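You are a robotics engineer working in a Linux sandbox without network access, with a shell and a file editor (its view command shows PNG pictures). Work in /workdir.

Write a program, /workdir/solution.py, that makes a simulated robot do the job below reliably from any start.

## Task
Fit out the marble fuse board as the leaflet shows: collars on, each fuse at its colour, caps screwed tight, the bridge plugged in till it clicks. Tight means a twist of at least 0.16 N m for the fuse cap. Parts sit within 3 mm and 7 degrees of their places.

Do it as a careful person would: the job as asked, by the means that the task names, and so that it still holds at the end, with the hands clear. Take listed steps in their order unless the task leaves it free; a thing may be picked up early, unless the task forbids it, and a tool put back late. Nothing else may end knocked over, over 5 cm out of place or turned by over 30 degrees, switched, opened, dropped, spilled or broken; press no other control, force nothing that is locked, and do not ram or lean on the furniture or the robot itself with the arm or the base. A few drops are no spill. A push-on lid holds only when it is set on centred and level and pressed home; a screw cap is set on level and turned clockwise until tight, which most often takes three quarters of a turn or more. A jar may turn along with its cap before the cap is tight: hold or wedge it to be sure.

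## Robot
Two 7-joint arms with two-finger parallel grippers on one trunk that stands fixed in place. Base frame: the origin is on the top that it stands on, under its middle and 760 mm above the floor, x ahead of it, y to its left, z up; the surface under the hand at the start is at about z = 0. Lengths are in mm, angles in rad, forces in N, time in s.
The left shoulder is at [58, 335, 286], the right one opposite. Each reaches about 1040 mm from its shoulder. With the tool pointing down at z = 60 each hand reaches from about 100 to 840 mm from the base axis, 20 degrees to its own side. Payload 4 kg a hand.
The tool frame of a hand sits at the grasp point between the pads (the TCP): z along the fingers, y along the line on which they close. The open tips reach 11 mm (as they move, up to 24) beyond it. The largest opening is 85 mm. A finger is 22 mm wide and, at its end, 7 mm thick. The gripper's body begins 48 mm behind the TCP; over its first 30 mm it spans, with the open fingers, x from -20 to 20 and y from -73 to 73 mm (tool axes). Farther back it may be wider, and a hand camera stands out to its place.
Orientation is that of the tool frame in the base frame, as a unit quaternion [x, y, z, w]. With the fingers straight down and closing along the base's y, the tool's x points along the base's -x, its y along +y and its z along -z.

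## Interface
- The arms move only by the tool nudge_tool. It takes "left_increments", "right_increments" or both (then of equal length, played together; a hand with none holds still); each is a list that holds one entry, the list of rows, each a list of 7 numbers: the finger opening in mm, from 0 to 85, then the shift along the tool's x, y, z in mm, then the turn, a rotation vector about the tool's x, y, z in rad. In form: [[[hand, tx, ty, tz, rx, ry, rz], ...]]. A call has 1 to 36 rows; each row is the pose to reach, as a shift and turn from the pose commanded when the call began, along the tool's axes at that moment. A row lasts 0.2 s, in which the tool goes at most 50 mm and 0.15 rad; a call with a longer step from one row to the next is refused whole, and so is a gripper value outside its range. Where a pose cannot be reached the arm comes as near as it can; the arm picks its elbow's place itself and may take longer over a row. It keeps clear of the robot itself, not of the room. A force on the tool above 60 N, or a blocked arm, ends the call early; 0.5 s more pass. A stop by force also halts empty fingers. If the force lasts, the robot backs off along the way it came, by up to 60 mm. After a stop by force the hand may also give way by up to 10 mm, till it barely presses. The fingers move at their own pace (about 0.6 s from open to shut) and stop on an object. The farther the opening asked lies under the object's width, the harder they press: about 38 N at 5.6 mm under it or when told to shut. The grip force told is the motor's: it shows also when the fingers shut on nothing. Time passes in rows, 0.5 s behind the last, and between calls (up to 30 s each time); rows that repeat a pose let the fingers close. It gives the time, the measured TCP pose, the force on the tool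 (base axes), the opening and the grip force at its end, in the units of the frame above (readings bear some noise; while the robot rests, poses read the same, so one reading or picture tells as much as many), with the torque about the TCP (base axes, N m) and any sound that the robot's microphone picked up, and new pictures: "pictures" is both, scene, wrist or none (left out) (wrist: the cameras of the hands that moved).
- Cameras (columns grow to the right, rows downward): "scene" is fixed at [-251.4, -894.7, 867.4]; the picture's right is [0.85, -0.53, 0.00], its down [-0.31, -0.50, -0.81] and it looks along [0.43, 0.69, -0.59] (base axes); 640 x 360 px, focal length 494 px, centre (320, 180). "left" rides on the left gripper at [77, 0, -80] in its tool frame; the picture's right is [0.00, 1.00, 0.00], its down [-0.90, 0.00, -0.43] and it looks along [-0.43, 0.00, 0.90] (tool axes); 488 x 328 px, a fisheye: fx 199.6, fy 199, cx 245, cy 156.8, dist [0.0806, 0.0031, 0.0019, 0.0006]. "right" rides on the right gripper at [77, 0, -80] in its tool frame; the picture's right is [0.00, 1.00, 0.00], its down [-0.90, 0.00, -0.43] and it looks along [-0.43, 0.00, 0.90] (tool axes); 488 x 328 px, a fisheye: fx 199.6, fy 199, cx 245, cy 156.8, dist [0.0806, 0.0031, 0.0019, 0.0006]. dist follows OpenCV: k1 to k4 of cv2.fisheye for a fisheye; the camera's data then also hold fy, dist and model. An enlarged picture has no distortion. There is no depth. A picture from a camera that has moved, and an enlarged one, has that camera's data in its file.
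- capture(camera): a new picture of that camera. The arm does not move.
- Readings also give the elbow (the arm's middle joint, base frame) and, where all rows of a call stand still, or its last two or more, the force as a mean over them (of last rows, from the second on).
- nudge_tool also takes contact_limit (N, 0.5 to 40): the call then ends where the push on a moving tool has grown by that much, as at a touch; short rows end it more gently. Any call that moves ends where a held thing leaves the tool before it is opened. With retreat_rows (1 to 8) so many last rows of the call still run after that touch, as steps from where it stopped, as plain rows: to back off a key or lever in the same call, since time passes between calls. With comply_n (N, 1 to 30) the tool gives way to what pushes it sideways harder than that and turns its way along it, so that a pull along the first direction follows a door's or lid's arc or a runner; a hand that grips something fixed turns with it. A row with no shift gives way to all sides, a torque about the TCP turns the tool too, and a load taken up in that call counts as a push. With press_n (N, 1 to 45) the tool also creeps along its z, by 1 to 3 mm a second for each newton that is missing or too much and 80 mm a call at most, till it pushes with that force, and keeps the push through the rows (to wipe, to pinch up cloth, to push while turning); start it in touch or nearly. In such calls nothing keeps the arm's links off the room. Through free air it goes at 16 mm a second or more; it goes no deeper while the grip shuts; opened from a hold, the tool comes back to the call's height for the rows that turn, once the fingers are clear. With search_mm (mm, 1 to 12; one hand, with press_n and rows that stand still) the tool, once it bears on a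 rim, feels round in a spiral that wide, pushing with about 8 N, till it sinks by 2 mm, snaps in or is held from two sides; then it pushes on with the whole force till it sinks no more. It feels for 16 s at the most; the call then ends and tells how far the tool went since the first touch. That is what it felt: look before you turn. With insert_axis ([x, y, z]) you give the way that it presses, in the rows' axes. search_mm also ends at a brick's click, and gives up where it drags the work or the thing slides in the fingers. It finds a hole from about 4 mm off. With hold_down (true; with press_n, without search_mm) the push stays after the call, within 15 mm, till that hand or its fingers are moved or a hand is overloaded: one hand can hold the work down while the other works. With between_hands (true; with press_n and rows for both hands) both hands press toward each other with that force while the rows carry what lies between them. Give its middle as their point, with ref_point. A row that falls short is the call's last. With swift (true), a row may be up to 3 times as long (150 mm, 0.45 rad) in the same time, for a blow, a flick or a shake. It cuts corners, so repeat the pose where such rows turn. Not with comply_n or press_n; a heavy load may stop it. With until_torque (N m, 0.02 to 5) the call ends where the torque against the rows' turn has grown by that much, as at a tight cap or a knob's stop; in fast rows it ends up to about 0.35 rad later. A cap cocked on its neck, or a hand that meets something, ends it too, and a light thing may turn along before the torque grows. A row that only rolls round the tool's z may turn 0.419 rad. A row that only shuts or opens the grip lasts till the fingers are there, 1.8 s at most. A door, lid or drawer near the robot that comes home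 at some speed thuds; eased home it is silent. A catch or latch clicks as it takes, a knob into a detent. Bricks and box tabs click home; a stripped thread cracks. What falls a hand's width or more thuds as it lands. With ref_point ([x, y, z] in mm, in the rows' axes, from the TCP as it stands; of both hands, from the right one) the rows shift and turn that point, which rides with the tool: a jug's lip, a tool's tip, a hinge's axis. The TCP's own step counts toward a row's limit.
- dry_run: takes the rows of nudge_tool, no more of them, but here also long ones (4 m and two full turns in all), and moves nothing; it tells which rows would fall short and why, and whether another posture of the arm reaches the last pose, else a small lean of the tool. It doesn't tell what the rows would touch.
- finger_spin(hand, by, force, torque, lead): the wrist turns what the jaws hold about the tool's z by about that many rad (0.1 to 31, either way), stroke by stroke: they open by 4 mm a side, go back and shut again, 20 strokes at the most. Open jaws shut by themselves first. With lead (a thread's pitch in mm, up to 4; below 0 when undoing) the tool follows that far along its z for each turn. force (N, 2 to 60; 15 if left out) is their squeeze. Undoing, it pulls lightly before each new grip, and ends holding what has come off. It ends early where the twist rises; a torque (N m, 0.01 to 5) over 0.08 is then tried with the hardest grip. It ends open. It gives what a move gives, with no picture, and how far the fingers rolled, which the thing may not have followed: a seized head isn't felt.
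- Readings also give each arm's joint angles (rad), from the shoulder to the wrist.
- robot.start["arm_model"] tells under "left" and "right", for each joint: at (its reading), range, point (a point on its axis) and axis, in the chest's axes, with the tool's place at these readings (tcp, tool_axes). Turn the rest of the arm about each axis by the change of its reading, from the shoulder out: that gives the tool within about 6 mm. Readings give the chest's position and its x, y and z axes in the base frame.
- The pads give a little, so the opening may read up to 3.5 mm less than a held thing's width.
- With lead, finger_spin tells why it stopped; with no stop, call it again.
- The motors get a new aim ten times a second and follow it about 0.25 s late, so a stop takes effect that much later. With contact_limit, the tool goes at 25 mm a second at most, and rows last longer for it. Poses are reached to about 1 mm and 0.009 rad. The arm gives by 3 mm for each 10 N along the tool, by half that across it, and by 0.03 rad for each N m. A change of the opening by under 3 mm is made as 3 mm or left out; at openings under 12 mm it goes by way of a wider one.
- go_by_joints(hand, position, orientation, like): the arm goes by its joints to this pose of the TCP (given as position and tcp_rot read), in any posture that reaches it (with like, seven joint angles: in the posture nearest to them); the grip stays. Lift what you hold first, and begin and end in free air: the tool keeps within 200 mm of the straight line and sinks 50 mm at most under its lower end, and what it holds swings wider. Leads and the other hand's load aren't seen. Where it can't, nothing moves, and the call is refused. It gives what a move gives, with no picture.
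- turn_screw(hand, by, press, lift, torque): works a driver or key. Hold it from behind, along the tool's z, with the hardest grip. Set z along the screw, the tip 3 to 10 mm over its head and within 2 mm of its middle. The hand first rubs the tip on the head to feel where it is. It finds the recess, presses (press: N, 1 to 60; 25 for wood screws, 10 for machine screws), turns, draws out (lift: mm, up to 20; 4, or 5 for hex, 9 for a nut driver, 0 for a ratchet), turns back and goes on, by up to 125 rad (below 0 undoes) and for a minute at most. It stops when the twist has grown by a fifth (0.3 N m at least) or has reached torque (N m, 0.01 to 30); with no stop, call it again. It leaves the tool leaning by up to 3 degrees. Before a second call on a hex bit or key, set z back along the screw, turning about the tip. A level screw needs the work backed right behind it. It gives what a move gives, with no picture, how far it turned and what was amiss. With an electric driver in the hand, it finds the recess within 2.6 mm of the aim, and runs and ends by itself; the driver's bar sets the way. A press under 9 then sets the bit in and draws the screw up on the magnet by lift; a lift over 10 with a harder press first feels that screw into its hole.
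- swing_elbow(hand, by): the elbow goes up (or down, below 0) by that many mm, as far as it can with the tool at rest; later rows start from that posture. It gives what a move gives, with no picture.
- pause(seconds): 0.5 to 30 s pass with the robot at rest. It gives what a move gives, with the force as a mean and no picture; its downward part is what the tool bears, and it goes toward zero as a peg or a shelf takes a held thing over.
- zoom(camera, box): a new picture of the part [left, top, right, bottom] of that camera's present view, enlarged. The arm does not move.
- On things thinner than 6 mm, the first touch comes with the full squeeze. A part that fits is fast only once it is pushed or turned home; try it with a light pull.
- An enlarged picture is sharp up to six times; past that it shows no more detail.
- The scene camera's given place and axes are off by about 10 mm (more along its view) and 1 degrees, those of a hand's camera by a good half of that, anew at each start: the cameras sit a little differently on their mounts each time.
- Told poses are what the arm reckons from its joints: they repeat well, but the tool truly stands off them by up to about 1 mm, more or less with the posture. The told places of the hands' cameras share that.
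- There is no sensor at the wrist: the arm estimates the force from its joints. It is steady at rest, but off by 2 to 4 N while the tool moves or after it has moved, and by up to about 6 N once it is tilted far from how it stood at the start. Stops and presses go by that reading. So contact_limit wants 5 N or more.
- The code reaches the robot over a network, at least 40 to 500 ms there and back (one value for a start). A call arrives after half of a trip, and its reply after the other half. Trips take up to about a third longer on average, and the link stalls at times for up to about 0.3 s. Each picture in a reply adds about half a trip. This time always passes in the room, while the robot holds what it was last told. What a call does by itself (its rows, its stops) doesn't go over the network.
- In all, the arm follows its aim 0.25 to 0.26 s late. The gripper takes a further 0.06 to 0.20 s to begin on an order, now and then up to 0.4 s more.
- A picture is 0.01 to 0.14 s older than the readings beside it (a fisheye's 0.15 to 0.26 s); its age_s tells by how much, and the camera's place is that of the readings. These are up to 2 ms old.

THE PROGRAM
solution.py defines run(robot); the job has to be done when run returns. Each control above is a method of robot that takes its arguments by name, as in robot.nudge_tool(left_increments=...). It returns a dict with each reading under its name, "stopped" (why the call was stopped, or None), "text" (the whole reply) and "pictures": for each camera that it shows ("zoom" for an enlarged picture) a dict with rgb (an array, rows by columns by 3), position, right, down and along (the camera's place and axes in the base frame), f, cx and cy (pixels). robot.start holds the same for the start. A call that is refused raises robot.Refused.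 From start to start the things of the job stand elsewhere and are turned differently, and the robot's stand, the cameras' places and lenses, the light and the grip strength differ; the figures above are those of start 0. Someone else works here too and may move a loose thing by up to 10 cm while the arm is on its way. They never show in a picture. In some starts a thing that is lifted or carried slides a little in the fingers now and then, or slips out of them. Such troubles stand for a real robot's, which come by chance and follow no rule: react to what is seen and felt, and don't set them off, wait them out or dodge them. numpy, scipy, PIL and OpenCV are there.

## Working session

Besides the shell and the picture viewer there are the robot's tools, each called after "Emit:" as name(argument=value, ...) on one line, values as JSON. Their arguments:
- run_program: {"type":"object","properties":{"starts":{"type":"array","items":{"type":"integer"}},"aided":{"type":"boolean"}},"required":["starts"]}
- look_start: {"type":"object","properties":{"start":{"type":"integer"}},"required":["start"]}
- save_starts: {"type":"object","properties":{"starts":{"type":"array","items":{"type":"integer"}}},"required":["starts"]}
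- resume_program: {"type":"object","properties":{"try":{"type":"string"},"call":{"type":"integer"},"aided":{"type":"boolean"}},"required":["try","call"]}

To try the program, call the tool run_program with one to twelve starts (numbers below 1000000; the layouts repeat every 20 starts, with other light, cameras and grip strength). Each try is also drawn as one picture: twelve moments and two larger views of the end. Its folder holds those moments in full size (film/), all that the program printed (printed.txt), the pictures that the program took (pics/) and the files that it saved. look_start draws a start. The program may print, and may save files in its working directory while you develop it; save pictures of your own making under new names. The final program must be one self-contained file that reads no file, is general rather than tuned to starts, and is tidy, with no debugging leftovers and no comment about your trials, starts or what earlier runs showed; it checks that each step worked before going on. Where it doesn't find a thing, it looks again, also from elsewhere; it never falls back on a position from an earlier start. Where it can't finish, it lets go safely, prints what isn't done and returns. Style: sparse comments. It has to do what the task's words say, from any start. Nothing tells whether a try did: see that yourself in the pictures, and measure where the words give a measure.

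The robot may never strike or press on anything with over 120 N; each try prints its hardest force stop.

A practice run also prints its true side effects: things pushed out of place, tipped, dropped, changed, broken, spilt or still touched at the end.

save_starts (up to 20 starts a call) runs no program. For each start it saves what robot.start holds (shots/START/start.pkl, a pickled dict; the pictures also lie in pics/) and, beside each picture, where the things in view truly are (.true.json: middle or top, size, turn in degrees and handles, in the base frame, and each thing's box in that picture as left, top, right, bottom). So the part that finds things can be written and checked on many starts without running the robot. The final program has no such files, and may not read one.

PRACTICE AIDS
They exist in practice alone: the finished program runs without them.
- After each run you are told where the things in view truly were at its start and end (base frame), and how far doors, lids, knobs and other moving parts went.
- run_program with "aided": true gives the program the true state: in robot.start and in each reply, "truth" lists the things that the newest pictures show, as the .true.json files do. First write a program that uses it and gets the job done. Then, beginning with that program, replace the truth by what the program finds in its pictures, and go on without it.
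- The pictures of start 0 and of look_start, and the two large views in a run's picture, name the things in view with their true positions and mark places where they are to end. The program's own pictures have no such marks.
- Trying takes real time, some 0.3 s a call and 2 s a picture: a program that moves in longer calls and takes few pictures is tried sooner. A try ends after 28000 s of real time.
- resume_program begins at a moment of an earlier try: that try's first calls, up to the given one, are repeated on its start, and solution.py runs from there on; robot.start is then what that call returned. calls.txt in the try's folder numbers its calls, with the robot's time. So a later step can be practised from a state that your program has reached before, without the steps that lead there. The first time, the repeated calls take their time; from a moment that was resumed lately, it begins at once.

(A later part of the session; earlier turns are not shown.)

Emit:
run_program(starts=[202,204,205,206,208,209,210,211,213,214,216,217], aided=true)

```text
start 202: the program ran to its end; ended at 1034 s after 464 calls; force stops 0; side effects: none; picture: runs/011_start202/film.png
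truly, at the start (base frame, mm): marble fuse board middle [281.0, 26.0, 30.0], turned 80.0 degrees; socket collar middle [225.0, 365.0, 19.0], turned -90.0 degrees; green fuse middle [300.0, 290.0, 35.0], turned -90.0 degrees; socket collar middle [225.0, 290.0, 19.0], turned -90.0 degrees; red fuse middle [300.0, 215.0, 35.0], turned -90.0 degrees; socket collar middle [202.0, 219.0, 19.0], turned 12.0 degrees; blue fuse middle [300.0, 365.0, 35.0], turned -90.0 degrees; two pin bridge middle [284.0, -376.0, 9.0], turned 78.0 degrees; fuse cap middle [194.0, -206.0, 28.0], turned 162.0 degrees; fuse cap middle [268.0, -233.0, 28.0], turned 36.0 degrees; fuse cap middle [209.0, -427.0, 18.0], turned -50.0 degrees; coffee mill crank middle [600.0, 36.0, 237.0], turned to 0.0 degrees (shut 0.0, open 360.0); fuse board leaflet middle [597.0, -159.0, 133.0], turned -87.0 degrees; nutcracker lever middle [602.0, 448.0, 200.0], turned to 100.0 degrees (shut 0.0, open 100.0); cap board middle [260.0, -230.0, 13.0], turned -90.0 degrees; nutcracker middle [463.0, 448.0, 29.0], turned -90.0 degrees
truly, at the end (base frame, mm): marble fuse board middle [281.0, 26.0, 30.0], turned 80.0 degrees; socket collar middle [283.0, -44.0, 45.0], turned -40.0 degrees; green fuse middle [283.0, -44.0, 53.0], turned -51.0 degrees; socket collar middle [294.0, 23.0, 45.0], turned -56.0 degrees; red fuse middle [295.0, 23.0, 53.0], turned -58.0 degrees; socket collar middle [308.0, 90.0, 45.0], turned 61.0 degrees; blue fuse middle [308.0, 90.0, 53.0], turned -81.0 degrees; two pin bridge middle [245.0, 100.0, 45.0], turned 79.0 degrees; fuse cap middle [295.0, 23.0, 66.0], turned 170.0 degrees; fuse cap middle [283.0, -44.0, 66.0], turned 41.0 degrees; fuse cap middle [307.0, 90.0,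 66.0], turned 28.0 degrees; crisper box middle [425.0, 606.0, 86.0], turned -90.0 degrees
truly, parts that move: coffee mill crank turns from 0 (shut) to 360 (open) degrees: 0 at the start, 0 to 0 on the way, 0 at the end; nutcracker lever turns from 0 (shut) to 100 (open) degrees: 100 at the start, 100 to 100 on the way, 100 at the end
collar on the green socket: the part slipped out of the fingers
collar on the green socket: the arm was stopped: stopped in row 3 (left hand): the held thing left the tool; the commanded pose is now the measured one
cap on the green socket: the cap is not down and tight yet
cap on the red socket: the cap is not down and tight yet
cap on the blue socket: the cap is not down and tight yet
MEASURE air [(0.0, -0.12), (0.016, -0.16), (0.024, -0.21), (0.04, -0.08)]
MEASURE cap [(-0.0, -0.14), (-0.0, 0.07), (0.013, 0.18), (0.013, 0.39), (0.032, 0.44), (0.037, 0.33), (0.056, 0.54)]
bridge: go_by_joints was refused: it found no way there; nothing moved
bridge: go_by_joints was refused: it found no way there; nothing moved
bridge: the part does not show in its place
bridge: the part does not lie in the fingers as it should
bridge: the part does not lie in the fingers as it should
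bridge: the arm fell short
The fuse board is fitted out.
sim time 1034 real 4898

start 204: the program ran to its end; ended at 805 s after 313 calls; force stops 0; side effects: none; picture: runs/011_start204/film.png
truly, at the start (base frame, mm): marble fuse board middle [211.0, 20.0, 30.0], turned -96.0 degrees; socket collar middle [176.0, 402.0, 19.0], turned -177.0 degrees; green fuse middle [250.0, 290.0, 35.0], turned -90.0 degrees; socket collar middle [175.0, 290.0, 19.0], turned -90.0 degrees; red fuse middle [250.0, 215.0, 35.0], turned -90.0 degrees; socket collar middle [175.0, 215.0, 19.0], turned -90.0 degrees; blue fuse middle [206.0, 345.0, 35.0], turned 43.0 degrees; two pin bridge middle [213.0, -288.0, 19.0], turned -13.0 degrees; fuse cap middle [175.0, -155.0, 28.0], turned -90.0 degrees; fuse cap middle [139.0, -243.0, 28.0], turned 30.0 degrees; fuse cap middle [198.0, -400.0, 18.0], turned 48.0 degrees; nutcracker lever middle [553.0, 448.0, 200.0], turned to 100.0 degrees (shut 0.0, open 100.0); coffee mill crank middle [550.0, 36.0, 237.0], turned to 0.0 degrees (shut 0.0, open 360.0); nutcracker middle [413.0, 448.0, 29.0], turned -90.0 degrees; fuse board leaflet middle [537.0, -290.0, 133.0], turned -94.0 degrees; fuse rack middle [210.0, 290.0, 16.0], turned -90.0 degrees
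truly, at the end (base frame, mm): marble fuse board middle [212.0, 20.0, 30.0], turned -96.0 degrees; socket collar middle [205.0, 89.0, 45.0], turned -144.0 degrees; green fuse middle [205.0, 89.0, 53.0], turned -87.0 degrees; socket collar middle [198.0, 21.0, 45.0], turned -21.0 degrees; red fuse middle [198.0, 21.0, 53.0], turned -70.0 degrees; socket collar middle [191.0, -47.0, 45.0], turned -44.0 degrees; blue fuse middle [191.0, -46.0, 53.0], turned 109.0 degrees; two pin bridge middle [254.0, -51.0, 45.0], turned -96.0 degrees; fuse cap middle [191.0, -46.0, 66.0], turned -85.0 degrees; fuse cap middle [198.0, 22.0, 66.0], turned -3.0 degrees; fuse cap middle [205.0, 89.0, 66.0], turned 57.0 degrees; crisper box middle [375.0, 606.0, 86.0], turned -90.0 degrees; nutcracker lever middle [553.0, 448.0, 200.0], turned to 100.0 degrees (shut 0.0, open 100.0)
truly, parts that move: nutcracker lever turns from 0 (shut) to 100 (open) degrees: 100 at the start, 100 to 100 on the way, 100 at the end; coffee mill crank turns from 0 (shut) to 360 (open) degrees: 0 at the start, 0 to 0 on the way, 0 at the end
cap on the green socket: the cap is not down and tight yet
cap on the red socket: the cap is not down and tight yet
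cap on the blue socket: the cap is not down and tight yet
MEASURE air [(-0.0, -0.05), (0.008, -0.21), (0.026, -0.19), (0.034, -0.19)]
MEASURE cap [(0.0, 0.01), (0.002, 0.23), (0.018, 0.41), (0.034, 0.39), (0.042, 0.49), (0.05, 0.41), (0.066, 0.44)]
The fuse board is fitted out.
sim time 805 real 3998

start 205: the program ran to its end; ended at 999 s after 424 calls; force stops 0; side effects: none; picture: runs/011_start205/film.png
truly, at the start (base frame, mm): marble fuse board middle [329.0, 50.0, 30.0], turned -8.0 degrees; socket collar middle [300.0, 370.0, 19.0], turned -5.0 degrees; green fuse middle [350.0, 290.0, 35.0], turned -90.0 degrees; socket collar middle [275.0, 290.0, 19.0], turned -90.0 degrees; red fuse middle [350.0, 215.0, 35.0], turned -90.0 degrees; socket collar middle [299.0, 218.0, 19.0], turned 180.0 degrees; blue fuse middle [350.0, 365.0, 35.0], turned -90.0 degrees; two pin bridge middle [368.0, -374.0, 9.0], turned -173.0 degrees; fuse cap middle [249.0, -129.0, 28.0], turned -163.0 degrees; fuse cap middle [326.0, -227.0, 28.0], turned 162.0 degrees; fuse cap middle [317.0, -305.0, 28.0], turned 134.0 degrees; nutcracker lever middle [653.0, 448.0, 200.0], turned to 100.0 degrees (shut 0.0, open 100.0); fuse rack middle [310.0, 290.0, 16.0], turned -90.0 degrees; coffee mill crank middle [650.0, 36.0, 237.0], turned to 0.0 degrees (shut 0.0, open 360.0); nutcracker middle [513.0, 448.0, 29.0], turned -90.0 degrees; crisper box middle [475.0, 606.0, 86.0], turned -90.0 degrees
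truly, at the end (base frame, mm): marble fuse board middle [327.0, 49.0, 30.0], turned -7.0 degrees; socket collar middle [325.0, 35.0, 45.0], turned 6.0 degrees; green fuse middle [258.0, 44.0, 53.0], turned -144.0 degrees; socket collar middle [259.0, 44.0, 45.0], turned -78.0 degrees; red fuse middle [326.0, 35.0, 53.0], turned -91.0 degrees; socket collar middle [392.0, 26.0, 45.0], turned 55.0 degrees; blue fuse middle [393.0, 27.0, 53.0], turned -86.0 degrees; two pin bridge middle [399.0, 89.0, 45.0], turned 173.0 degrees; fuse cap middle [326.0, 35.0, 66.0], turned -177.0 degrees; fuse cap middle [393.0, 26.0, 66.0], turned -134.0 degrees; fuse cap middle [258.0, 44.0, 66.0], turned 143.0 degrees; crisper box middle [475.0, 606.0, 86.0], turned -90.0 degrees
truly, parts that move: nutcracker lever turns from 0 (shut) to 100 (open) degrees: 100 at the start, 100 to 100 on the way, 100 at the end; coffee mill crank turns from 0 (shut) to 360 (open) degrees: 0 at the start, 0 to 0 on the way, 0 at the end
collar on the blue socket: the part does not show in its place
cap on the green socket: the cap is not down and tight yet
cap on the red socket: the fingers did not close on the part
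cap on the red socket: the cap is not down and tight yet
cap on the blue socket: the cap is not down and tight yet
MEASURE air [(-0.0, 0.07), (0.008, 0.16), (0.024, 0.2), (0.032, 0.19)]
MEASURE cap [(-0.0, 0.28), (0.002, 0.51), (0.01, 0.54), (0.028, 0.54), (0.036, 0.55), (0.036, 0.79), (0.046, 1.09)]
bridge: the arm fell short
The fuse board is fitted out.
sim time 999 real 4879

start 206: the program ran to its end; ended at 891 s after 332 calls; force stops 0; side effects: none; picture: runs/011_start206/film.png
truly, at the start (base frame, mm): marble fuse board middle [354.0, 23.0, 30.0], turned -178.0 degrees; socket collar middle [275.0, 365.0, 19.0], turned -90.0 degrees; green fuse middle [350.0, 290.0, 35.0], turned -90.0 degrees; socket collar middle [275.0, 290.0, 19.0], turned -90.0 degrees; red fuse middle [350.0, 215.0, 35.0], turned -90.0 degrees; socket collar middle [275.0, 215.0, 19.0], turned -90.0 degrees; blue fuse middle [350.0, 365.0, 35.0], turned -90.0 degrees; two pin bridge middle [316.0, -379.0, 13.0], turned 135.0 degrees; fuse cap middle [294.0, -153.0, 28.0], turned 124.0 degrees; fuse cap middle [272.0, -238.0, 28.0], turned -92.0 degrees; fuse cap middle [247.0, -329.0, 28.0], turned 180.0 degrees; coffee mill crank middle [650.0, 36.0, 237.0], turned to 0.0 degrees (shut 0.0, open 360.0); nutcracker lever middle [652.0, 448.0, 200.0], turned to 100.0 degrees (shut 0.0, open 100.0); fuse rack middle [310.0, 290.0, 16.0], turned -90.0 degrees; cap board middle [307.0, -239.0, 13.0], turned -92.0 degrees; nutcracker middle [513.0, 448.0, 29.0], turned -90.0 degrees
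truly, at the end (base frame, mm): marble fuse board middle [362.0, 21.0, 30.0], turned 175.0 degrees; socket collar middle [363.0, 34.0, 45.0], turned -82.0 degrees; green fuse middle [431.0, 28.0, 53.0], turned -109.0 degrees; socket collar middle [430.0, 28.0, 45.0], turned -152.0 degrees; red fuse middle [363.0, 35.0, 53.0], turned -135.0 degrees; socket collar middle [296.0, 41.0, 45.0], turned -74.0 degrees; blue fuse middle [295.0, 41.0, 53.0], turned -73.0 degrees; two pin bridge middle [291.0, -22.0, 45.0], turned -5.0 degrees; fuse cap middle [295.0, 41.0, 66.0], turned 120.0 degrees; fuse cap middle [363.0, 35.0, 66.0], turned -5.0 degrees; fuse cap middle [431.0, 28.0, 66.0], turned -93.0 degrees; crisper box middle [475.0, 606.0, 86.0], turned -90.0 degrees
truly, parts that move: coffee mill crank turns from 0 (shut) to 360 (open) degrees: 0 at the start, 0 to 0 on the way, 0 at the end; nutcracker lever turns from 0 (shut) to 100 (open) degrees: 100 at the start, 100 to 100 on the way, 100 at the end
cap on the green socket: the cap is not down and tight yet
cap on the red socket: the cap is not down and tight yet
cap on the blue socket: the cap is not down and tight yet
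MEASURE air [(-0.0, -0.04), (0.016, 0.01), (0.025, -0.03), (0.039, -0.08)]
MEASURE cap [(0.0, 0.08), (0.002, 0.32), (0.016, 0.35), (0.027, 0.34), (0.041, 0.37), (0.049, 0.43), (0.061, 0.5)]
bridge: the arm fell short
bridge: the arm fell short
The fuse board is fitted out.
sim time 891 real 4371

start 208: the program ran to its end; ended at 866 s after 395 calls; force stops 0; side effects: none; picture: runs/011_start208/film.png
truly, at the start (base frame, mm): marble fuse board middle [303.0, 37.0, 30.0], turned 72.0 degrees; socket collar middle [200.0, 436.0, 9.0], turned -155.0 degrees; green fuse middle [300.0, 290.0, 35.0], turned -90.0 degrees; socket collar middle [210.0, 281.0, 19.0], turned 5.0 degrees; red fuse middle [300.0, 215.0, 35.0], turned -90.0 degrees; socket collar middle [225.0, 215.0, 19.0], turned -90.0 degrees; blue fuse middle [300.0, 365.0, 35.0], turned -90.0 degrees; two pin bridge middle [303.0, -361.0, 15.0], turned 106.0 degrees; fuse cap middle [273.0, -139.0, 28.0], turned -67.0 degrees; fuse cap middle [280.0, -232.0, 28.0], turned 76.0 degrees; fuse cap middle [190.0, -322.0, 28.0], turned -89.0 degrees; coffee mill crank middle [600.0, 36.0, 237.0], turned to 0.0 degrees (shut 0.0, open 360.0); nutcracker lever middle [602.0, 448.0, 200.0], turned to 100.0 degrees (shut 0.0, open 100.0); fuse board leaflet middle [603.0, -272.0, 133.0], turned -95.0 degrees; nutcracker middle [463.0, 448.0, 29.0], turned -90.0 degrees; fuse rack middle [260.0, 290.0, 16.0], turned -90.0 degrees
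truly, at the end (base frame, mm): marble fuse board middle [303.0, 38.0, 30.0], turned 72.0 degrees; socket collar middle [337.0, 98.0, 45.0], turned -94.0 degrees; green fuse middle [296.0, -31.0, 53.0], turned -61.0 degrees; socket collar middle [296.0, -31.0, 45.0], turned -63.0 degrees; red fuse middle [316.0, 33.0, 53.0], turned -133.0 degrees; socket collar middle [316.0, 33.0, 45.0], turned -55.0 degrees; blue fuse middle [337.0, 98.0, 53.0], turned -78.0 degrees; two pin bridge middle [276.0, 115.0, 45.0], turned -107.0 degrees; fuse cap middle [337.0, 98.0, 66.0], turned -40.0 degrees; fuse cap middle [316.0, 33.0, 66.0], turned 134.0 degrees; fuse cap middle [296.0, -32.0, 66.0], turned -120.0 degrees; crisper box middle [425.0, 606.0, 86.0], turned -90.0 degrees
truly, parts that move: coffee mill crank turns from 0 (shut) to 360 (open) degrees: 0 at the start, 0 to 0 on the way, 0 at the end; nutcracker lever turns from 0 (shut) to 100 (open) degrees: 100 at the start, 100 to 100 on the way, 100 at the end
collar on the red socket: the fingers touched something on the way down
cap on the green socket: the cap is not down and tight yet
cap on the red socket: the cap is not down and tight yet
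cap on the blue socket: the cap is not down and tight yet
MEASURE air [(0.0, -0.04), (0.009, 0.0), (0.027, 0.02), (0.036, 0.1)]
MEASURE cap [(-0.0, 0.21), (0.003, 0.45), (0.018, 0.55), (0.028, 0.56), (0.035, 0.74), (0.037, 1.0), (0.037, 1.29)]
bridge: go_by_joints was refused: it found no way there; nothing moved
bridge: go_by_joints was refused: it found no way there; nothing moved
bridge: the arm fell short
bridge: go_by_joints was refused: it found no way there; nothing moved
bridge: go_by_joints was refused: it found no way there; nothing moved
bridge: the arm fell short
The fuse board is fitted out.
sim time 866 real 4088

start 209: the program ran to its end; ended at 850 s after 351 calls; force stops 0; side effects: none; picture: runs/011_start209/film.png
truly, at the start (base frame, mm): marble fuse board middle [352.0, 29.0, 30.0], turned 57.0 degrees; socket collar middle [275.0, 431.0, 9.0], turned -37.0 degrees; green fuse middle [350.0, 290.0, 35.0], turned -90.0 degrees; socket collar middle [239.0, 314.0, 19.0], turned -137.0 degrees; red fuse middle [350.0, 215.0, 35.0], turned -90.0 degrees; socket collar middle [275.0, 215.0, 19.0], turned -90.0 degrees; blue fuse middle [350.0, 365.0, 35.0], turned -90.0 degrees; two pin bridge middle [318.0, -367.0, 9.0], turned -90.0 degrees; fuse cap middle [300.0, -157.0, 28.0], turned -172.0 degrees; fuse cap middle [243.0, -222.0, 28.0], turned -38.0 degrees; fuse cap middle [207.0, -410.0, 18.0], turned -7.0 degrees; nutcracker lever middle [653.0, 448.0, 200.0], turned to 100.0 degrees (shut 0.0, open 100.0); nutcracker middle [513.0, 448.0, 29.0], turned -90.0 degrees; coffee mill crank middle [650.0, 36.0, 237.0], turned to 0.0 degrees (shut 0.0, open 360.0); fuse rack middle [310.0, 290.0, 16.0], turned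 -90.0 degrees; crisper box middle [475.0, 606.0, 86.0], turned -90.0 degrees
truly, at the end (base frame, mm): marble fuse board middle [352.0, 29.0, 30.0], turned 56.0 degrees; socket collar middle [401.0, 77.0, 45.0], turned 95.0 degrees; green fuse middle [326.0, -36.0, 53.0], turned -172.0 degrees; socket collar middle [326.0, -35.0, 45.0], turned -138.0 degrees; red fuse middle [364.0, 21.0, 53.0], turned -109.0 degrees; socket collar middle [364.0, 21.0, 45.0], turned -59.0 degrees; blue fuse middle [401.0, 77.0, 53.0], turned -134.0 degrees; two pin bridge middle [348.0, 111.0, 45.0], turned 56.0 degrees; fuse cap middle [364.0, 21.0, 66.0], turned -159.0 degrees; fuse cap middle [326.0, -36.0, 66.0], turned -70.0 degrees; fuse cap middle [401.0, 78.0, 66.0], turned 145.0 degrees; crisper box middle [475.0, 606.0, 86.0], turned -90.0 degrees
truly, parts that move: nutcracker lever turns from 0 (shut) to 100 (open) degrees: 100 at the start, 100 to 100 on the way, 100 at the end; coffee mill crank turns from 0 (shut) to 360 (open) degrees: 0 at the start, 0 to 0 on the way, 0 at the end
collar on the green socket: the part does not go into its place
cap on the green socket: the cap is not down and tight yet
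cap on the red socket: the cap is not down and tight yet
cap on the blue socket: the cap is not down and tight yet
MEASURE air [(0.0, -0.19), (0.016, -0.19), (0.023, -0.18), (0.037, -0.18)]
MEASURE cap [(0.0, 0.19), (0.003, 0.42), (0.011, 0.44), (0.028, 0.4), (0.037, 0.46), (0.047, 0.67), (0.055, 0.66)]
bridge: the arm fell short
The fuse board is fitted out.
sim time 850 real 4225

start 210: the program ran to its end; ended at 977 s after 381 calls; force stops 0; side effects: none; picture: runs/011_start210/film.png
truly, at the start (base frame, mm): marble fuse board middle [309.0, -25.0, 30.0], turned -97.0 degrees; socket collar middle [240.0, 337.0, 19.0], turned 162.0 degrees; green fuse middle [350.0, 240.0, 35.0], turned -90.0 degrees; socket collar middle [275.0, 256.0, 19.0], turned 22.0 degrees; red fuse middle [350.0, 165.0, 35.0], turned -90.0 degrees; socket collar middle [296.0, 134.0, 19.0], turned -6.0 degrees; blue fuse middle [350.0, 315.0, 35.0], turned -90.0 degrees; two pin bridge middle [354.0, -407.0, 15.0], turned 88.0 degrees; fuse cap middle [272.0, -187.0, 28.0], turned -78.0 degrees; fuse cap middle [312.0, -278.0, 28.0], turned 47.0 degrees; fuse cap middle [241.0, -361.0, 28.0], turned 37.0 degrees; nutcracker lever middle [653.0, 398.0, 200.0], turned to 100.0 degrees (shut 0.0, open 100.0); coffee mill crank middle [650.0, -14.0, 237.0], turned to 0.0 degrees (shut 0.0, open 360.0); fuse rack middle [310.0, 240.0, 16.0], turned -90.0 degrees; nutcracker middle [513.0, 398.0, 29.0], turned -90.0 degrees; cap board middle [310.0, -280.0, 13.0], turned -90.0 degrees
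truly, at the end (base frame, mm): marble fuse board middle [309.0, -25.0, 30.0], turned -97.0 degrees; socket collar middle [296.0, -23.0, 45.0], turned -157.0 degrees; green fuse middle [303.0, 44.0, 53.0], turned -148.0 degrees; socket collar middle [303.0, 44.0, 45.0], turned -24.0 degrees; red fuse middle [295.0, -23.0, 53.0], turned -83.0 degrees; socket collar middle [288.0, -90.0, 45.0], turned 1.0 degrees; blue fuse middle [288.0, -91.0, 53.0], turned 158.0 degrees; two pin bridge middle [350.0, -96.0, 45.0], turned 83.0 degrees; fuse cap middle [295.0, -23.0, 66.0], turned -80.0 degrees; fuse cap middle [288.0, -90.0, 66.0], turned 88.0 degrees; fuse cap middle [303.0, 45.0, 66.0], turned 54.0 degrees; crisper box middle [475.0, 556.0, 86.0], turned -90.0 degrees
truly, parts that move: nutcracker lever turns from 0 (shut) to 100 (open) degrees: 100 at the start, 100 to 100 on the way, 100 at the end; coffee mill crank turns from 0 (shut) to 360 (open) degrees: 0 at the start, 0 to 0 on the way, 0 at the end
collar on the green socket: the part does not show in its place
cap on the green socket: the cap is not down and tight yet
cap on the red socket: the cap is not down and tight yet
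cap on the blue socket: the cap is not down and tight yet
MEASURE air [(0.0, -0.1), (0.015, -0.1), (0.026, -0.1), (0.041, -0.08)]
MEASURE cap [(0.0, 0.11), (0.002, 0.35), (0.015, 0.38), (0.02, 0.49), (0.022, 0.89), (0.03, 0.92), (0.044, 0.96)]
bridge: the arm fell short
The fuse board is fitted out.
sim time 977 real 4768

start 211: the program ran to its end; ended at 802 s after 312 calls; force stops 0; side effects: none; picture: runs/011_start211/film.png
truly, at the start (base frame, mm): marble fuse board middle [350.0, -16.0, 30.0], turned 98.0 degrees; socket collar middle [288.0, 343.0, 19.0], turned -57.0 degrees; green fuse middle [350.0, 240.0, 35.0], turned -90.0 degrees; socket collar middle [275.0, 240.0, 19.0], turned -90.0 degrees; red fuse middle [350.0, 165.0, 35.0], turned -90.0 degrees; socket collar middle [275.0, 165.0, 19.0], turned -90.0 degrees; blue fuse middle [350.0, 315.0, 35.0], turned -90.0 degrees; two pin bridge middle [295.0, -436.0, 9.0], turned 23.0 degrees; fuse cap middle [261.0, -175.0, 28.0], turned -111.0 degrees; fuse cap middle [276.0, -264.0, 28.0], turned -52.0 degrees; fuse cap middle [278.0, -336.0, 28.0], turned 35.0 degrees; coffee mill crank middle [650.0, -14.0, 237.0], turned to 0.0 degrees (shut 0.0, open 360.0); nutcracker lever middle [652.0, 398.0, 200.0], turned to 100.0 degrees (shut 0.0, open 100.0); fuse rack middle [310.0, 240.0, 16.0], turned -90.0 degrees; nutcracker middle [513.0, 398.0, 29.0], turned -90.0 degrees; cap board middle [310.0, -280.0, 13.0], turned -90.0 degrees
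truly, at the end (base frame, mm): marble fuse board middle [348.0, -19.0, 30.0], turned 98.0 degrees; socket collar middle [371.0, -85.0, 45.0], turned -167.0 degrees; green fuse middle [371.0, -85.0, 53.0], turned -118.0 degrees; socket collar middle [362.0, -17.0, 45.0], turned -47.0 degrees; red fuse middle [362.0, -17.0, 53.0], turned -59.0 degrees; socket collar middle [352.0, 50.0, 45.0], turned -59.0 degrees; blue fuse middle [353.0, 50.0, 53.0], turned -82.0 degrees; two pin bridge middle [291.0, 40.0, 45.0], turned 98.0 degrees; fuse cap middle [353.0, 50.0, 66.0], turned -53.0 degrees; fuse cap middle [371.0, -85.0, 66.0], turned -78.0 degrees; fuse cap middle [362.0, -17.0, 66.0], turned 137.0 degrees; crisper box middle [475.0, 556.0, 86.0], turned -90.0 degrees
truly, parts that move: coffee mill crank turns from 0 (shut) to 360 (open) degrees: 0 at the start, 0 to 0 on the way, 0 at the end; nutcracker lever turns from 0 (shut) to 100 (open) degrees: 100 at the start, 100 to 100 on the way, 100 at the end
cap on the green socket: the cap is not down and tight yet
cap on the red socket: the cap is not down and tight yet
cap on the blue socket: the cap is not down and tight yet
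MEASURE air [(-0.0, -0.27), (0.008, -0.23), (0.024, -0.17), (0.032, -0.24)]
MEASURE cap [(-0.0, -0.28), (0.01, -0.04), (0.012, 0.27), (0.012, 0.64), (0.02, 0.75), (0.038, 0.7), (0.048, 0.67)]
bridge: the arm fell short
The fuse board is fitted out.
sim time 802 real 3911

start 213: the program ran to its end; ended at 883 s after 368 calls; force stops 0; side effects: none; picture: runs/011_start213/film.png
truly, at the start (base frame, mm): marble fuse board middle [277.0, -11.0, 30.0], turned 0.0 degrees; socket collar middle [195.0, 414.0, 15.0], turned -37.0 degrees; green fuse middle [300.0, 290.0, 35.0], turned -90.0 degrees; socket collar middle [225.0, 290.0, 19.0], turned -90.0 degrees; red fuse middle [300.0, 215.0, 35.0], turned -90.0 degrees; socket collar middle [225.0, 215.0, 19.0], turned -90.0 degrees; blue fuse middle [300.0, 365.0, 35.0], turned -90.0 degrees; two pin bridge middle [317.0, -389.0, 9.0], turned 80.0 degrees; fuse cap middle [252.0, -186.0, 28.0], turned -61.0 degrees; fuse cap middle [194.0, -248.0, 28.0], turned 174.0 degrees; fuse cap middle [216.0, -322.0, 28.0], turned -63.0 degrees; coffee mill crank middle [600.0, 36.0, 237.0], turned to 0.0 degrees (shut 0.0, open 360.0); nutcracker lever middle [602.0, 448.0, 200.0], turned to 100.0 degrees (shut 0.0, open 100.0); fuse board leaflet middle [612.0, -291.0, 133.0], turned -92.0 degrees; nutcracker middle [463.0, 448.0, 29.0], turned -90.0 degrees; crisper box middle [425.0, 606.0, 86.0], turned -90.0 degrees
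truly, at the end (base frame, mm): marble fuse board middle [277.0, -11.0, 30.0], turned 0.0 degrees; socket collar middle [345.0, -25.0, 45.0], turned -119.0 degrees; green fuse middle [208.0, -25.0, 53.0], turned -85.0 degrees; socket collar middle [209.0, -24.0, 45.0], turned -176.0 degrees; red fuse middle [276.0, -25.0, 53.0], turned -58.0 degrees; socket collar middle [276.0, -26.0, 45.0], turned -61.0 degrees; blue fuse middle [345.0, -25.0, 53.0], turned -99.0 degrees; two pin bridge middle [343.0, 38.0, 45.0], turned 0.0 degrees; fuse cap middle [345.0, -25.0, 66.0], turned -75.0 degrees; fuse cap middle [277.0, -25.0, 66.0], turned 120.0 degrees; fuse cap middle [209.0, -24.0, 66.0], turned -69.0 degrees; crisper box middle [425.0, 606.0, 86.0], turned -90.0 degrees
truly, parts that move: coffee mill crank turns from 0 (shut) to 360 (open) degrees: 0 at the start, 0 to 0 on the way, 0 at the end; nutcracker lever turns from 0 (shut) to 100 (open) degrees: 100 at the start, 100 to 100 on the way, 100 at the end; pantry door turns from 0 (shut) to 105 (open) degrees: 100 at the start, 100 to 100 on the way, 100 at the end
cap on the green socket: the cap is not down and tight yet
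cap on the red socket: the cap is not down and tight yet
cap on the blue socket: the cap is not down and tight yet
MEASURE air [(-0.0, -0.01), (0.008, -0.01), (0.023, 0.15), (0.032, 0.15)]
MEASURE cap [(-0.0, 0.13), (0.011, 0.42), (0.019, 0.41), (0.026, 0.64), (0.03, 0.79), (0.047, 0.8), (0.053, 0.74)]
bridge: the arm fell short
The fuse board is fitted out.
sim time 883 real 4069

start 214: the program ran to its end; ended at 876 s after 328 calls; force stops 0; side effects: none; picture: runs/011_start214/film.png
truly, at the start (base frame, mm): marble fuse board middle [267.0, 15.0, 30.0], turned -96.0 degrees; socket collar middle [198.0, 428.0, 14.0], turned -38.0 degrees; green fuse middle [300.0, 290.0, 35.0], turned -90.0 degrees; socket collar middle [225.0, 290.0, 19.0], turned -90.0 degrees; red fuse middle [300.0, 215.0, 35.0], turned -90.0 degrees; socket collar middle [231.0, 197.0, 19.0], turned -59.0 degrees; blue fuse middle [300.0, 365.0, 35.0], turned -90.0 degrees; two pin bridge middle [273.0, -376.0, 9.0], turned -72.0 degrees; fuse cap middle [195.0, -160.0, 28.0], turned 83.0 degrees; fuse cap middle [225.0, -230.0, 28.0], turned -90.0 degrees; fuse cap middle [213.0, -371.0, 18.0], turned -119.0 degrees; nutcracker lever middle [603.0, 448.0, 200.0], turned to 100.0 degrees (shut 0.0, open 100.0); coffee mill crank middle [600.0, 36.0, 237.0], turned to 0.0 degrees (shut 0.0, open 360.0); nutcracker middle [463.0, 448.0, 29.0], turned -90.0 degrees; fuse rack middle [260.0, 290.0, 16.0], turned -90.0 degrees; crisper box middle [425.0, 606.0, 86.0], turned -90.0 degrees
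truly, at the end (base frame, mm): marble fuse board middle [268.0, 14.0, 30.0], turned -97.0 degrees; socket collar middle [247.0, -52.0, 45.0], turned -15.0 degrees; green fuse middle [263.0, 83.0, 53.0], turned -138.0 degrees; socket collar middle [262.0, 83.0, 45.0], turned -83.0 degrees; red fuse middle [255.0, 15.0, 53.0], turned -144.0 degrees; socket collar middle [254.0, 15.0, 45.0], turned -40.0 degrees; blue fuse middle [246.0, -52.0, 53.0], turned -96.0 degrees; two pin bridge middle [309.0, -58.0, 45.0], turned -97.0 degrees; fuse cap middle [246.0, -52.0, 66.0], turned 81.0 degrees; fuse cap middle [254.0, 15.0, 66.0], turned -18.0 degrees; fuse cap middle [262.0, 83.0, 66.0], turned -126.0 degrees; crisper box middle [425.0, 606.0, 86.0], turned -90.0 degrees
truly, parts that move: nutcracker lever turns from 0 (shut) to 100 (open) degrees: 100 at the start, 100 to 100 on the way, 100 at the end; coffee mill crank turns from 0 (shut) to 360 (open) degrees: 0 at the start, 0 to 0 on the way, 0 at the end
cap on the green socket: the cap is not down and tight yet
cap on the red socket: the cap is not down and tight yet
cap on the blue socket: the cap is not down and tight yet
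MEASURE air [(0.002, -0.1), (0.01, -0.14), (0.026, -0.16), (0.032, -0.11)]
MEASURE cap [(0.0, 0.15), (0.002, 0.38), (0.018, 0.42), (0.026, 0.42), (0.04, 0.42), (0.048, 0.52), (0.068, 0.5)]
The fuse board is fitted out.
sim time 875 real 4314

start 216: the program ran to its end; ended at 887 s after 330 calls; force stops 0; side effects: none; picture: runs/011_start216/film.png
truly, at the start (base frame, mm): marble fuse board middle [259.0, 35.0, 30.0], turned -80.0 degrees; socket collar middle [240.0, 385.0, 19.0], turned -109.0 degrees; green fuse middle [300.0, 290.0, 35.0], turned -90.0 degrees; socket collar middle [225.0, 290.0, 19.0], turned -90.0 degrees; red fuse middle [267.0, 219.0, 35.0], turned -23.0 degrees; socket collar middle [199.0, 212.0, 19.0], turned -176.0 degrees; blue fuse middle [300.0, 365.0, 35.0], turned -90.0 degrees; two pin bridge middle [243.0, -382.0, 9.0], turned -67.0 degrees; fuse cap middle [202.0, -129.0, 28.0], turned -166.0 degrees; fuse cap middle [199.0, -224.0, 28.0], turned 44.0 degrees; fuse cap middle [188.0, -320.0, 28.0], turned -124.0 degrees; coffee mill crank middle [600.0, 36.0, 237.0], turned to 0.0 degrees (shut 0.0, open 360.0); nutcracker lever middle [603.0, 448.0, 200.0], turned to 100.0 degrees (shut 0.0, open 100.0); fuse board leaflet middle [577.0, -263.0, 133.0], turned -96.0 degrees; nutcracker middle [463.0, 448.0, 29.0], turned -90.0 degrees; fuse rack middle [260.0, 290.0, 16.0], turned -90.0 degrees
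truly, at the end (base frame, mm): marble fuse board middle [259.0, 36.0, 30.0], turned -80.0 degrees; socket collar middle [234.0, 100.0, 45.0], turned -112.0 degrees; green fuse middle [234.0, 101.0, 53.0], turned -91.0 degrees; socket collar middle [246.0, 34.0, 45.0], turned -110.0 degrees; red fuse middle [246.0, 34.0, 53.0], turned -30.0 degrees; socket collar middle [257.0, -33.0, 45.0], turned 119.0 degrees; blue fuse middle [257.0, -33.0, 53.0], turned -81.0 degrees; two pin bridge middle [319.0, -21.0, 45.0], turned -80.0 degrees; fuse cap middle [257.0, -34.0, 66.0], turned -173.0 degrees; fuse cap middle [246.0, 33.0, 66.0], turned 41.0 degrees; fuse cap middle [234.0, 100.0, 66.0], turned -159.0 degrees; crisper box middle [425.0, 606.0, 86.0], turned -90.0 degrees
truly, parts that move: coffee mill crank turns from 0 (shut) to 360 (open) degrees: 0 at the start, 0 to 0 on the way, 0 at the end; nutcracker lever turns from 0 (shut) to 100 (open) degrees: 100 at the start, 100 to 100 on the way, 100 at the end
collar on the blue socket: the part does not go into its place
cap on the green socket: the cap is not down and tight yet
cap on the red socket: the cap is not down and tight yet
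cap on the blue socket: the cap is not down and tight yet
MEASURE air [(-0.0, -0.1), (0.014, -0.01), (0.022, -0.01), (0.039, -0.09)]
MEASURE cap [(0.0, 0.01), (0.002, 0.21), (0.008, 0.3), (0.018, 0.52), (0.031, 0.59), (0.041, 0.68), (0.051, 0.68)]
bridge: the arm fell short
The fuse board is fitted out.
sim time 887 real 4214

start 217: the program ran to its end; ended at 770 s after 324 calls; force stops 0; side effects: none; picture: runs/011_start217/film.png
truly, at the start (base frame, mm): marble fuse board middle [297.0, -36.0, 30.0], turned 165.0 degrees; socket collar middle [219.0, 346.0, 19.0], turned -40.0 degrees; green fuse middle [300.0, 240.0, 35.0], turned -90.0 degrees; socket collar middle [200.0, 221.0, 19.0], turned 164.0 degrees; red fuse middle [300.0, 165.0, 35.0], turned -90.0 degrees; socket collar middle [227.0, 143.0, 19.0], turned 98.0 degrees; blue fuse middle [300.0, 315.0, 35.0], turned -90.0 degrees; two pin bridge middle [307.0, -451.0, 9.0], turned -95.0 degrees; fuse cap middle [276.0, -238.0, 28.0], turned 176.0 degrees; fuse cap middle [234.0, -315.0, 28.0], turned 30.0 degrees; fuse cap middle [191.0, -387.0, 28.0], turned 121.0 degrees; coffee mill crank middle [600.0, -14.0, 237.0], turned to 0.0 degrees (shut 0.0, open 360.0); fuse board leaflet middle [580.0, -302.0, 133.0], turned -98.0 degrees; nutcracker lever middle [602.0, 398.0, 200.0], turned to 100.0 degrees (shut 0.0, open 100.0); cap board middle [261.0, -298.0, 13.0], turned -90.0 degrees; fuse rack middle [260.0, 240.0, 16.0], turned -90.0 degrees
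truly, at the end (base frame, mm): marble fuse board middle [297.0, -36.0, 30.0], turned 165.0 degrees; socket collar middle [366.0, -40.0, 45.0], turned -146.0 degrees; green fuse middle [367.0, -40.0, 53.0], turned -43.0 degrees; socket collar middle [235.0, -5.0, 45.0], turned -166.0 degrees; red fuse middle [301.0, -22.0, 53.0], turned -78.0 degrees; socket collar middle [300.0, -22.0, 45.0], turned 116.0 degrees; blue fuse middle [235.0, -5.0, 53.0], turned -56.0 degrees; two pin bridge middle [221.0, -66.0, 45.0], turned -15.0 degrees; fuse cap middle [301.0, -22.0, 66.0], turned -166.0 degrees; fuse cap middle [366.0, -40.0, 66.0], turned 90.0 degrees; fuse cap middle [235.0, -5.0, 66.0], turned 67.0 degrees; crisper box middle [425.0, 556.0, 86.0], turned -90.0 degrees
truly, parts that move: coffee mill crank turns from 0 (shut) to 360 (open) degrees: 0 at the start, 0 to 0 on the way, 0 at the end; nutcracker lever turns from 0 (shut) to 100 (open) degrees: 100 at the start, 100 to 100 on the way, 100 at the end
cap on the green socket: the cap is not down and tight yet
cap on the red socket: the cap is not down and tight yet
cap on the blue socket: the cap is not down and tight yet
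MEASURE air [(-0.0, 0.15), (0.009, 0.24), (0.025, 0.21), (0.035, 0.14)]
MEASURE cap [(0.0, 0.16), (0.002, 0.42), (0.011, 0.55), (0.03, 0.46), (0.037, 0.56), (0.048, 0.52), (0.066, 0.46)]
The fuse board is fitted out.
sim time 770 real 3612
```

```bash
cd /workdir; cat /tmp/m3.txt | cut -c1-220 | grep -v "search bridge\|fitted out\|on \['bridge" | head -70; python3 dev/rec.py 217 0 999 "screw" | cut -c1-330 | head -24
```

```text
== layout 0 nut at [260. 448.]
RESULT True t 701 cpu 35 calls 266 pics 72 byjoints 18 61s {'leaflet': 90, 'mill': 112, 'nut': 29, 'crisper': 72, 'arms': 115, 'post': 43, '-swivel': -72, 'hands': 9}
== layout 1 nut at [310. 498.]
RESULT True t 680 cpu 35 calls 260 pics 74 byjoints 14 47s {'leaflet': 126, 'mill': 108, 'nut': 29, 'crisper': 33, 'arms': 98, 'post': 122, '-swivel': -85, 'hands': 9}
== layout 2 nut at [260. 448.]
   [mock 688] refused joints True
bridge: go_by_joints was refused: no way
RESULT True t 784 cpu 43 calls 292 pics 71 byjoints 38 125s {'leaflet': 95, 'mill': 74, 'nut': 30, 'crisper': 71, 'arms': 123, 'post': 29, '-swivel': -94, 'hands': 7}
== layout 3 nut at [310. 398.]
RESULT True t 671 cpu 33 calls 250 pics 69 byjoints 4 12s {'leaflet': 80, 'mill': 103, 'nut': 27, 'crisper': 58, 'arms': 129, 'post': 116, '-swivel': -84, 'hands': 9}
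== layout 4 nut at [210. 448.]
RESULT True t 754 cpu 39 calls 275 pics 69 byjoints 19 64s {'leaflet': 70, 'mill': 46, 'nut': 27, 'crisper': 41, 'arms': 52, 'post': 29, '-swivel': -105, 'hands': 9}
== layout 6 nut at [310. 448.]
RESULT True t 728 cpu 38 calls 280 pics 73 byjoints 28 80s {'leaflet': 102, 'mill': 82, 'nut': 27, 'crisper': 61, 'arms': 121, 'post': 84, 'hands': 6, '-swivel': -99}
== layout 7 nut at [260. 448.]
RESULT True t 718 cpu 33 calls 270 pics 69 byjoints 27 91s {'leaflet': 81, 'mill': 99, 'nut': 30, 'crisper': 46, 'arms': 117, 'post': 37, '-swivel': -107, 'hands': 9}
== layout 8 nut at [260. 448.]
RESULT True t 746 cpu 34 calls 284 pics 69 byjoints 38 119s {'leaflet': 32, 'mill': 62, 'nut': 20, 'crisper': 31, 'arms': 122, 'post': 41, '-swivel': -114, 'hands': 7}
     ('nut', 'play<line<feel<take<fetch<fill', 35) (20, 'left', array([207., 427.,  29.]), array([-0.32,  0.45, -0.83]), array([-0.5,  1. , -0.9,  2.5,  1.2,  1.2,  2.5]), 0.78)
== layout 9 nut at [310. 448.]
RESULT True t 780 cpu 41 calls 299 pics 71 byjoints 43 122s {'leaflet': 111, 'mill': 75, 'nut': 15, 'crisper': 14, 'arms': 103, 'post': 63, '-swivel': -79, 'hands': 9}
     ('crisper', 'by_joints<travel<go<fetch<fill', 25) (14, 'left', array([276., 451., 167.]), array([-0.27,  0.64, -0.72]), array([-0.5,  0.6, -1. ,  2.2,  0.9,  1.5,  2.3]), 0.57)
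     ('nut', 'play<line<take<fetch<fill', 26) (24, 'left', array([278., 420.,  47.]), array([-0.13,  0.53, -0.84]), array([-0.4,  1. , -1. ,  2.4,  1.2,  1.3,  2.8]), 0.78)
     ('nut', 'play<line<feel<take<fetch<fill', 26) (15, 'left', array([278., 420.,  28.]), array([-0.13,  0.53, -0.84]), array([-0.4,  1. , -0.9,  2.4,  1.3,  1.3,  2.7]), 0.78)
== layout 10 nut at [310. 398.]
RESULT True t 757 cpu 41 calls 286 pics 71 byjoints 38 119s {'leaflet': 89, 'mill': 116, 'nut': 32, 'crisper': 60, 'arms': 103, 'post': 92, '-swivel': -102, 'hands': 9}
== layout 11 nut at [310. 398.]
RESULT True t 675 cpu 40 calls 257 pics 71 byjoints 5 8s {'leaflet': 105, 'mill': 104, 'nut': 11, 'crisper': 62, 'arms': 98, 'post': 87, '-swivel': -88, 'hands': 9}
     ('nut', 'play<line<take<fetch<fill', 21) (18, 'left', array([292., 336.,  56.]), array([-0.2 ,  0.31, -0.93]), array([ 0. ,  0.6, -0.4,  2.3,  0.7,  0.7,  0. ]), 0.23)
     ('nut', 'play<line<feel<take<fetch<fill', 21) (11, 'left', array([292., 337.,  42.]), array([-0.21,  0.31, -0.93]), array([ 0. ,  0.6, -0.4,  2.3,  0.7,  0.7, -0. ]), 0.23)
== layout 13 nut at [260. 448.]
RESULT True t 746 cpu 42 calls 279 pics 69 byjoints 37 110s {'leaflet': 92, 'mill': 83, 'nut': 31, 'crisper': 37, 'arms': 92, 'post': 37, '-swivel': -102, 'hands': 9}
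== layout 15 nut at [310. 398.]
RESULT True t 667 cpu 48 calls 252 pics 76 byjoints 6 17s {'leaflet': 135, 'mill': 121, 'nut': 24, 'crisper': 53, 'arms': 226, 'post': 67, '-swivel': -96}
     ('nut', 'play<line<feel<take<fetch<fill', 45) (24, 'left', array([350., 315.,  68.]), array([-0.01, -0.01, -1.  ]), array([-0.5,  0.5, -0.7,  2.3,  0.7,  0.5,  1.9]), 0.38)
== layout 16 nut at [260. 448.]
RESULT True t 729 cpu 45 calls 273 pics 71 byjoints 23 76s {'leaflet': 82, 'mill': 113, 'nut': 13, 'crisper': 60, 'arms': 129, 'post': 42, '-swivel': -81, 'hands': 7}
     ('nut', 'play<line<take<fetch<fill', 28) (20, 'left', array([246., 380.,  56.]), array([-0.28,  0.24, -0.93]), array([0.2, 0.5, 0.1, 2.4, 0.3, 0.5, 0.4]), -0.05)
     ('nut', 'play<line<feel<take<fetch<fill', 28) (13, 'left', array([246., 380.,  42.]), array([-0.28,  0.25, -0.93]), array([0.2, 0.6, 0.2, 2.4, 0.3, 0.5, 0.3]), -0.06)
== layout 18 nut at [310. 448.]
RESULT True t 716 cpu 44 calls 261 pics 72 byjoints 11 48s {'leaflet': 77, 'mill': 98, 'nut': 25, 'crisper': 48, 'arms': 108, 'post': 128, '-swivel': -89, 'hands': 4}
     ('nut', 'play<line<feel<take<fetch<fill', 55) (25, 'left', array([350., 365.,  68.]), array([-0.01,  0.  , -1.  ]), array([-0.4,  0.5, -0.3,  2.3,  0.3,  0.4, -2.5]), 0.16)
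== layout 19 nut at [260. 448.]
RESULT True t 720 cpu 46 calls 263 pics 70 byjoints 23 80s {'leaflet': 89, 'mill': 110, 'nut': 22, 'crisper': 43, 'arms': 98, 'post': 53, '-swivel': -77, 'hands': 9}
     ('nut', 'play<line<feel<take<fetch<fill', 31) (22, 'left', array([230., 412.,  37.]), array([-0.41,  0.37, -0.84]), array([-0.5,  1. , -0.9,  2.3,  1. ,  1.2,  2.6]), 0.75)
185 304.7 nudge travel<go<screw<_measured              r n8 [367 -40 143] w50 F[-2  1 -1] Tz0.26 sw-0.49 
187 306.3 nudge screw<_measured                        r n2 [366 -41 125] w50 F[-2  1  0] Tz0.39 sw-0.49 
188 308.2 nudge feel<screw<_measured                   r n4 [366 -41  98] w50 F[ 0  0 -1] Tz0.27 sw-0.48 
189 375.8 finge screw<_measured                        r n0 [366 -40  89] w57 F[ 0  3 -1] Tz0.36 sw0.52 fingers rolled: 16.581 | strokes: 6
190 377.0 nudge rise<screw<_measured                   r n2 [366 -40 122] w57 F[-1  1 -2] Tz0.03 sw0.58 
193 381.0 go_by by_joints<travel<go<screw<_measured    r n0 [329 -99 135] w57 F[-1  2 -1] Tz0.25 sw0.32 
194 384.1 go_by by_joints<travel<go<screw<_measured    r n0 [332 -94 139] w57 F[0 0 0] Tz0.08 sw-0.15 
195 386.1 go_by by_joints<travel<go<screw<_measured    r n0 [366 -39 131] w57 F[ 0  0 -2] Tz0.23 sw-0.41 
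196 387.5 nudge travel<go<screw<_measured              r n1 [366 -39 132] w49 F[ 0  0 -2] Tz0.21 sw-0.41 
198 389.2 nudge screw<_measured                        r n2 [366 -41 115] w49 F[ 0  1 -1] Tz0.18 sw-0.41 
199 391.1 nudge feel<screw<_measured                   r n4 [366 -40  88] w49 F[0 1 2] Tz0.16 sw-0.41 
200 408.5 finge screw<_measured                        r n0 [366 -40  87] w56 F[-1  2 -1] Tz0.20 sw0.48 fingers rolled: 1.571 | strokes: 3 | stopped: the twist at the wrist rose to the torque asked for
201 409.6 nudge rise<screw<_measured                   r n2 [366 -40 122] w56 F[ 2  2 -2] Tz0.03 sw0.48 
220 435.4 nudge travel<go<screw<_measured              r n3 [300 -22 143] w48 F[ 1 -1 -1] Tz0.12 sw-0.00 
222 437.2 nudge screw<_measured                        r n2 [301 -24 124] w48 F[1 0 1] Tz0.23 sw-0.00 
223 439.0 nudge feel<screw<_measured                   r n4 [300 -22  97] w48 F[0 0 2] Tz0.18 sw-0.00 
224 505.9 finge screw<_measured                        r n0 [300 -22  90] w57 F[0 1 0] Tz0.19 sw0.53 fingers rolled: 16.232 | strokes: 6
225 507.0 nudge rise<screw<_measured                   r n2 [300 -22 122] w57 F[-1  2 -1] Tz0.17 sw0.61 
228 511.9 nudge travel<go<screw<_measured              r n12 [ 263 -109  141] w49 F[2 2 0] Tz0.21 sw0.41 
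229 515.0 nudge travel<go<screw<_measured              r n12 [300 -23 132] w49 F[0 1 0] Tz0.17 sw0.15 
231 516.7 nudge screw<_measured                        r n2 [300 -23 116] w49 F[1 1 1] Tz0.42 sw0.15 
232 518.6 nudge feel<screw<_measured                   r n4 [301 -23  88] w49 F[0 1 1] Tz0.26 sw0.15 
233 536.0 finge screw<_measured                        r n0 [300 -22  87] w55 F[1 1 0] Tz0.24 sw0.40 fingers rolled: 2.356 | strokes: 3 | stopped: the twist at the wrist rose to the torque asked for
234 537.0 nudge rise<screw<_measured                   r n2 [300 -22 121] w55 F[-1  2 -2] Tz0.09 sw0.39 
```

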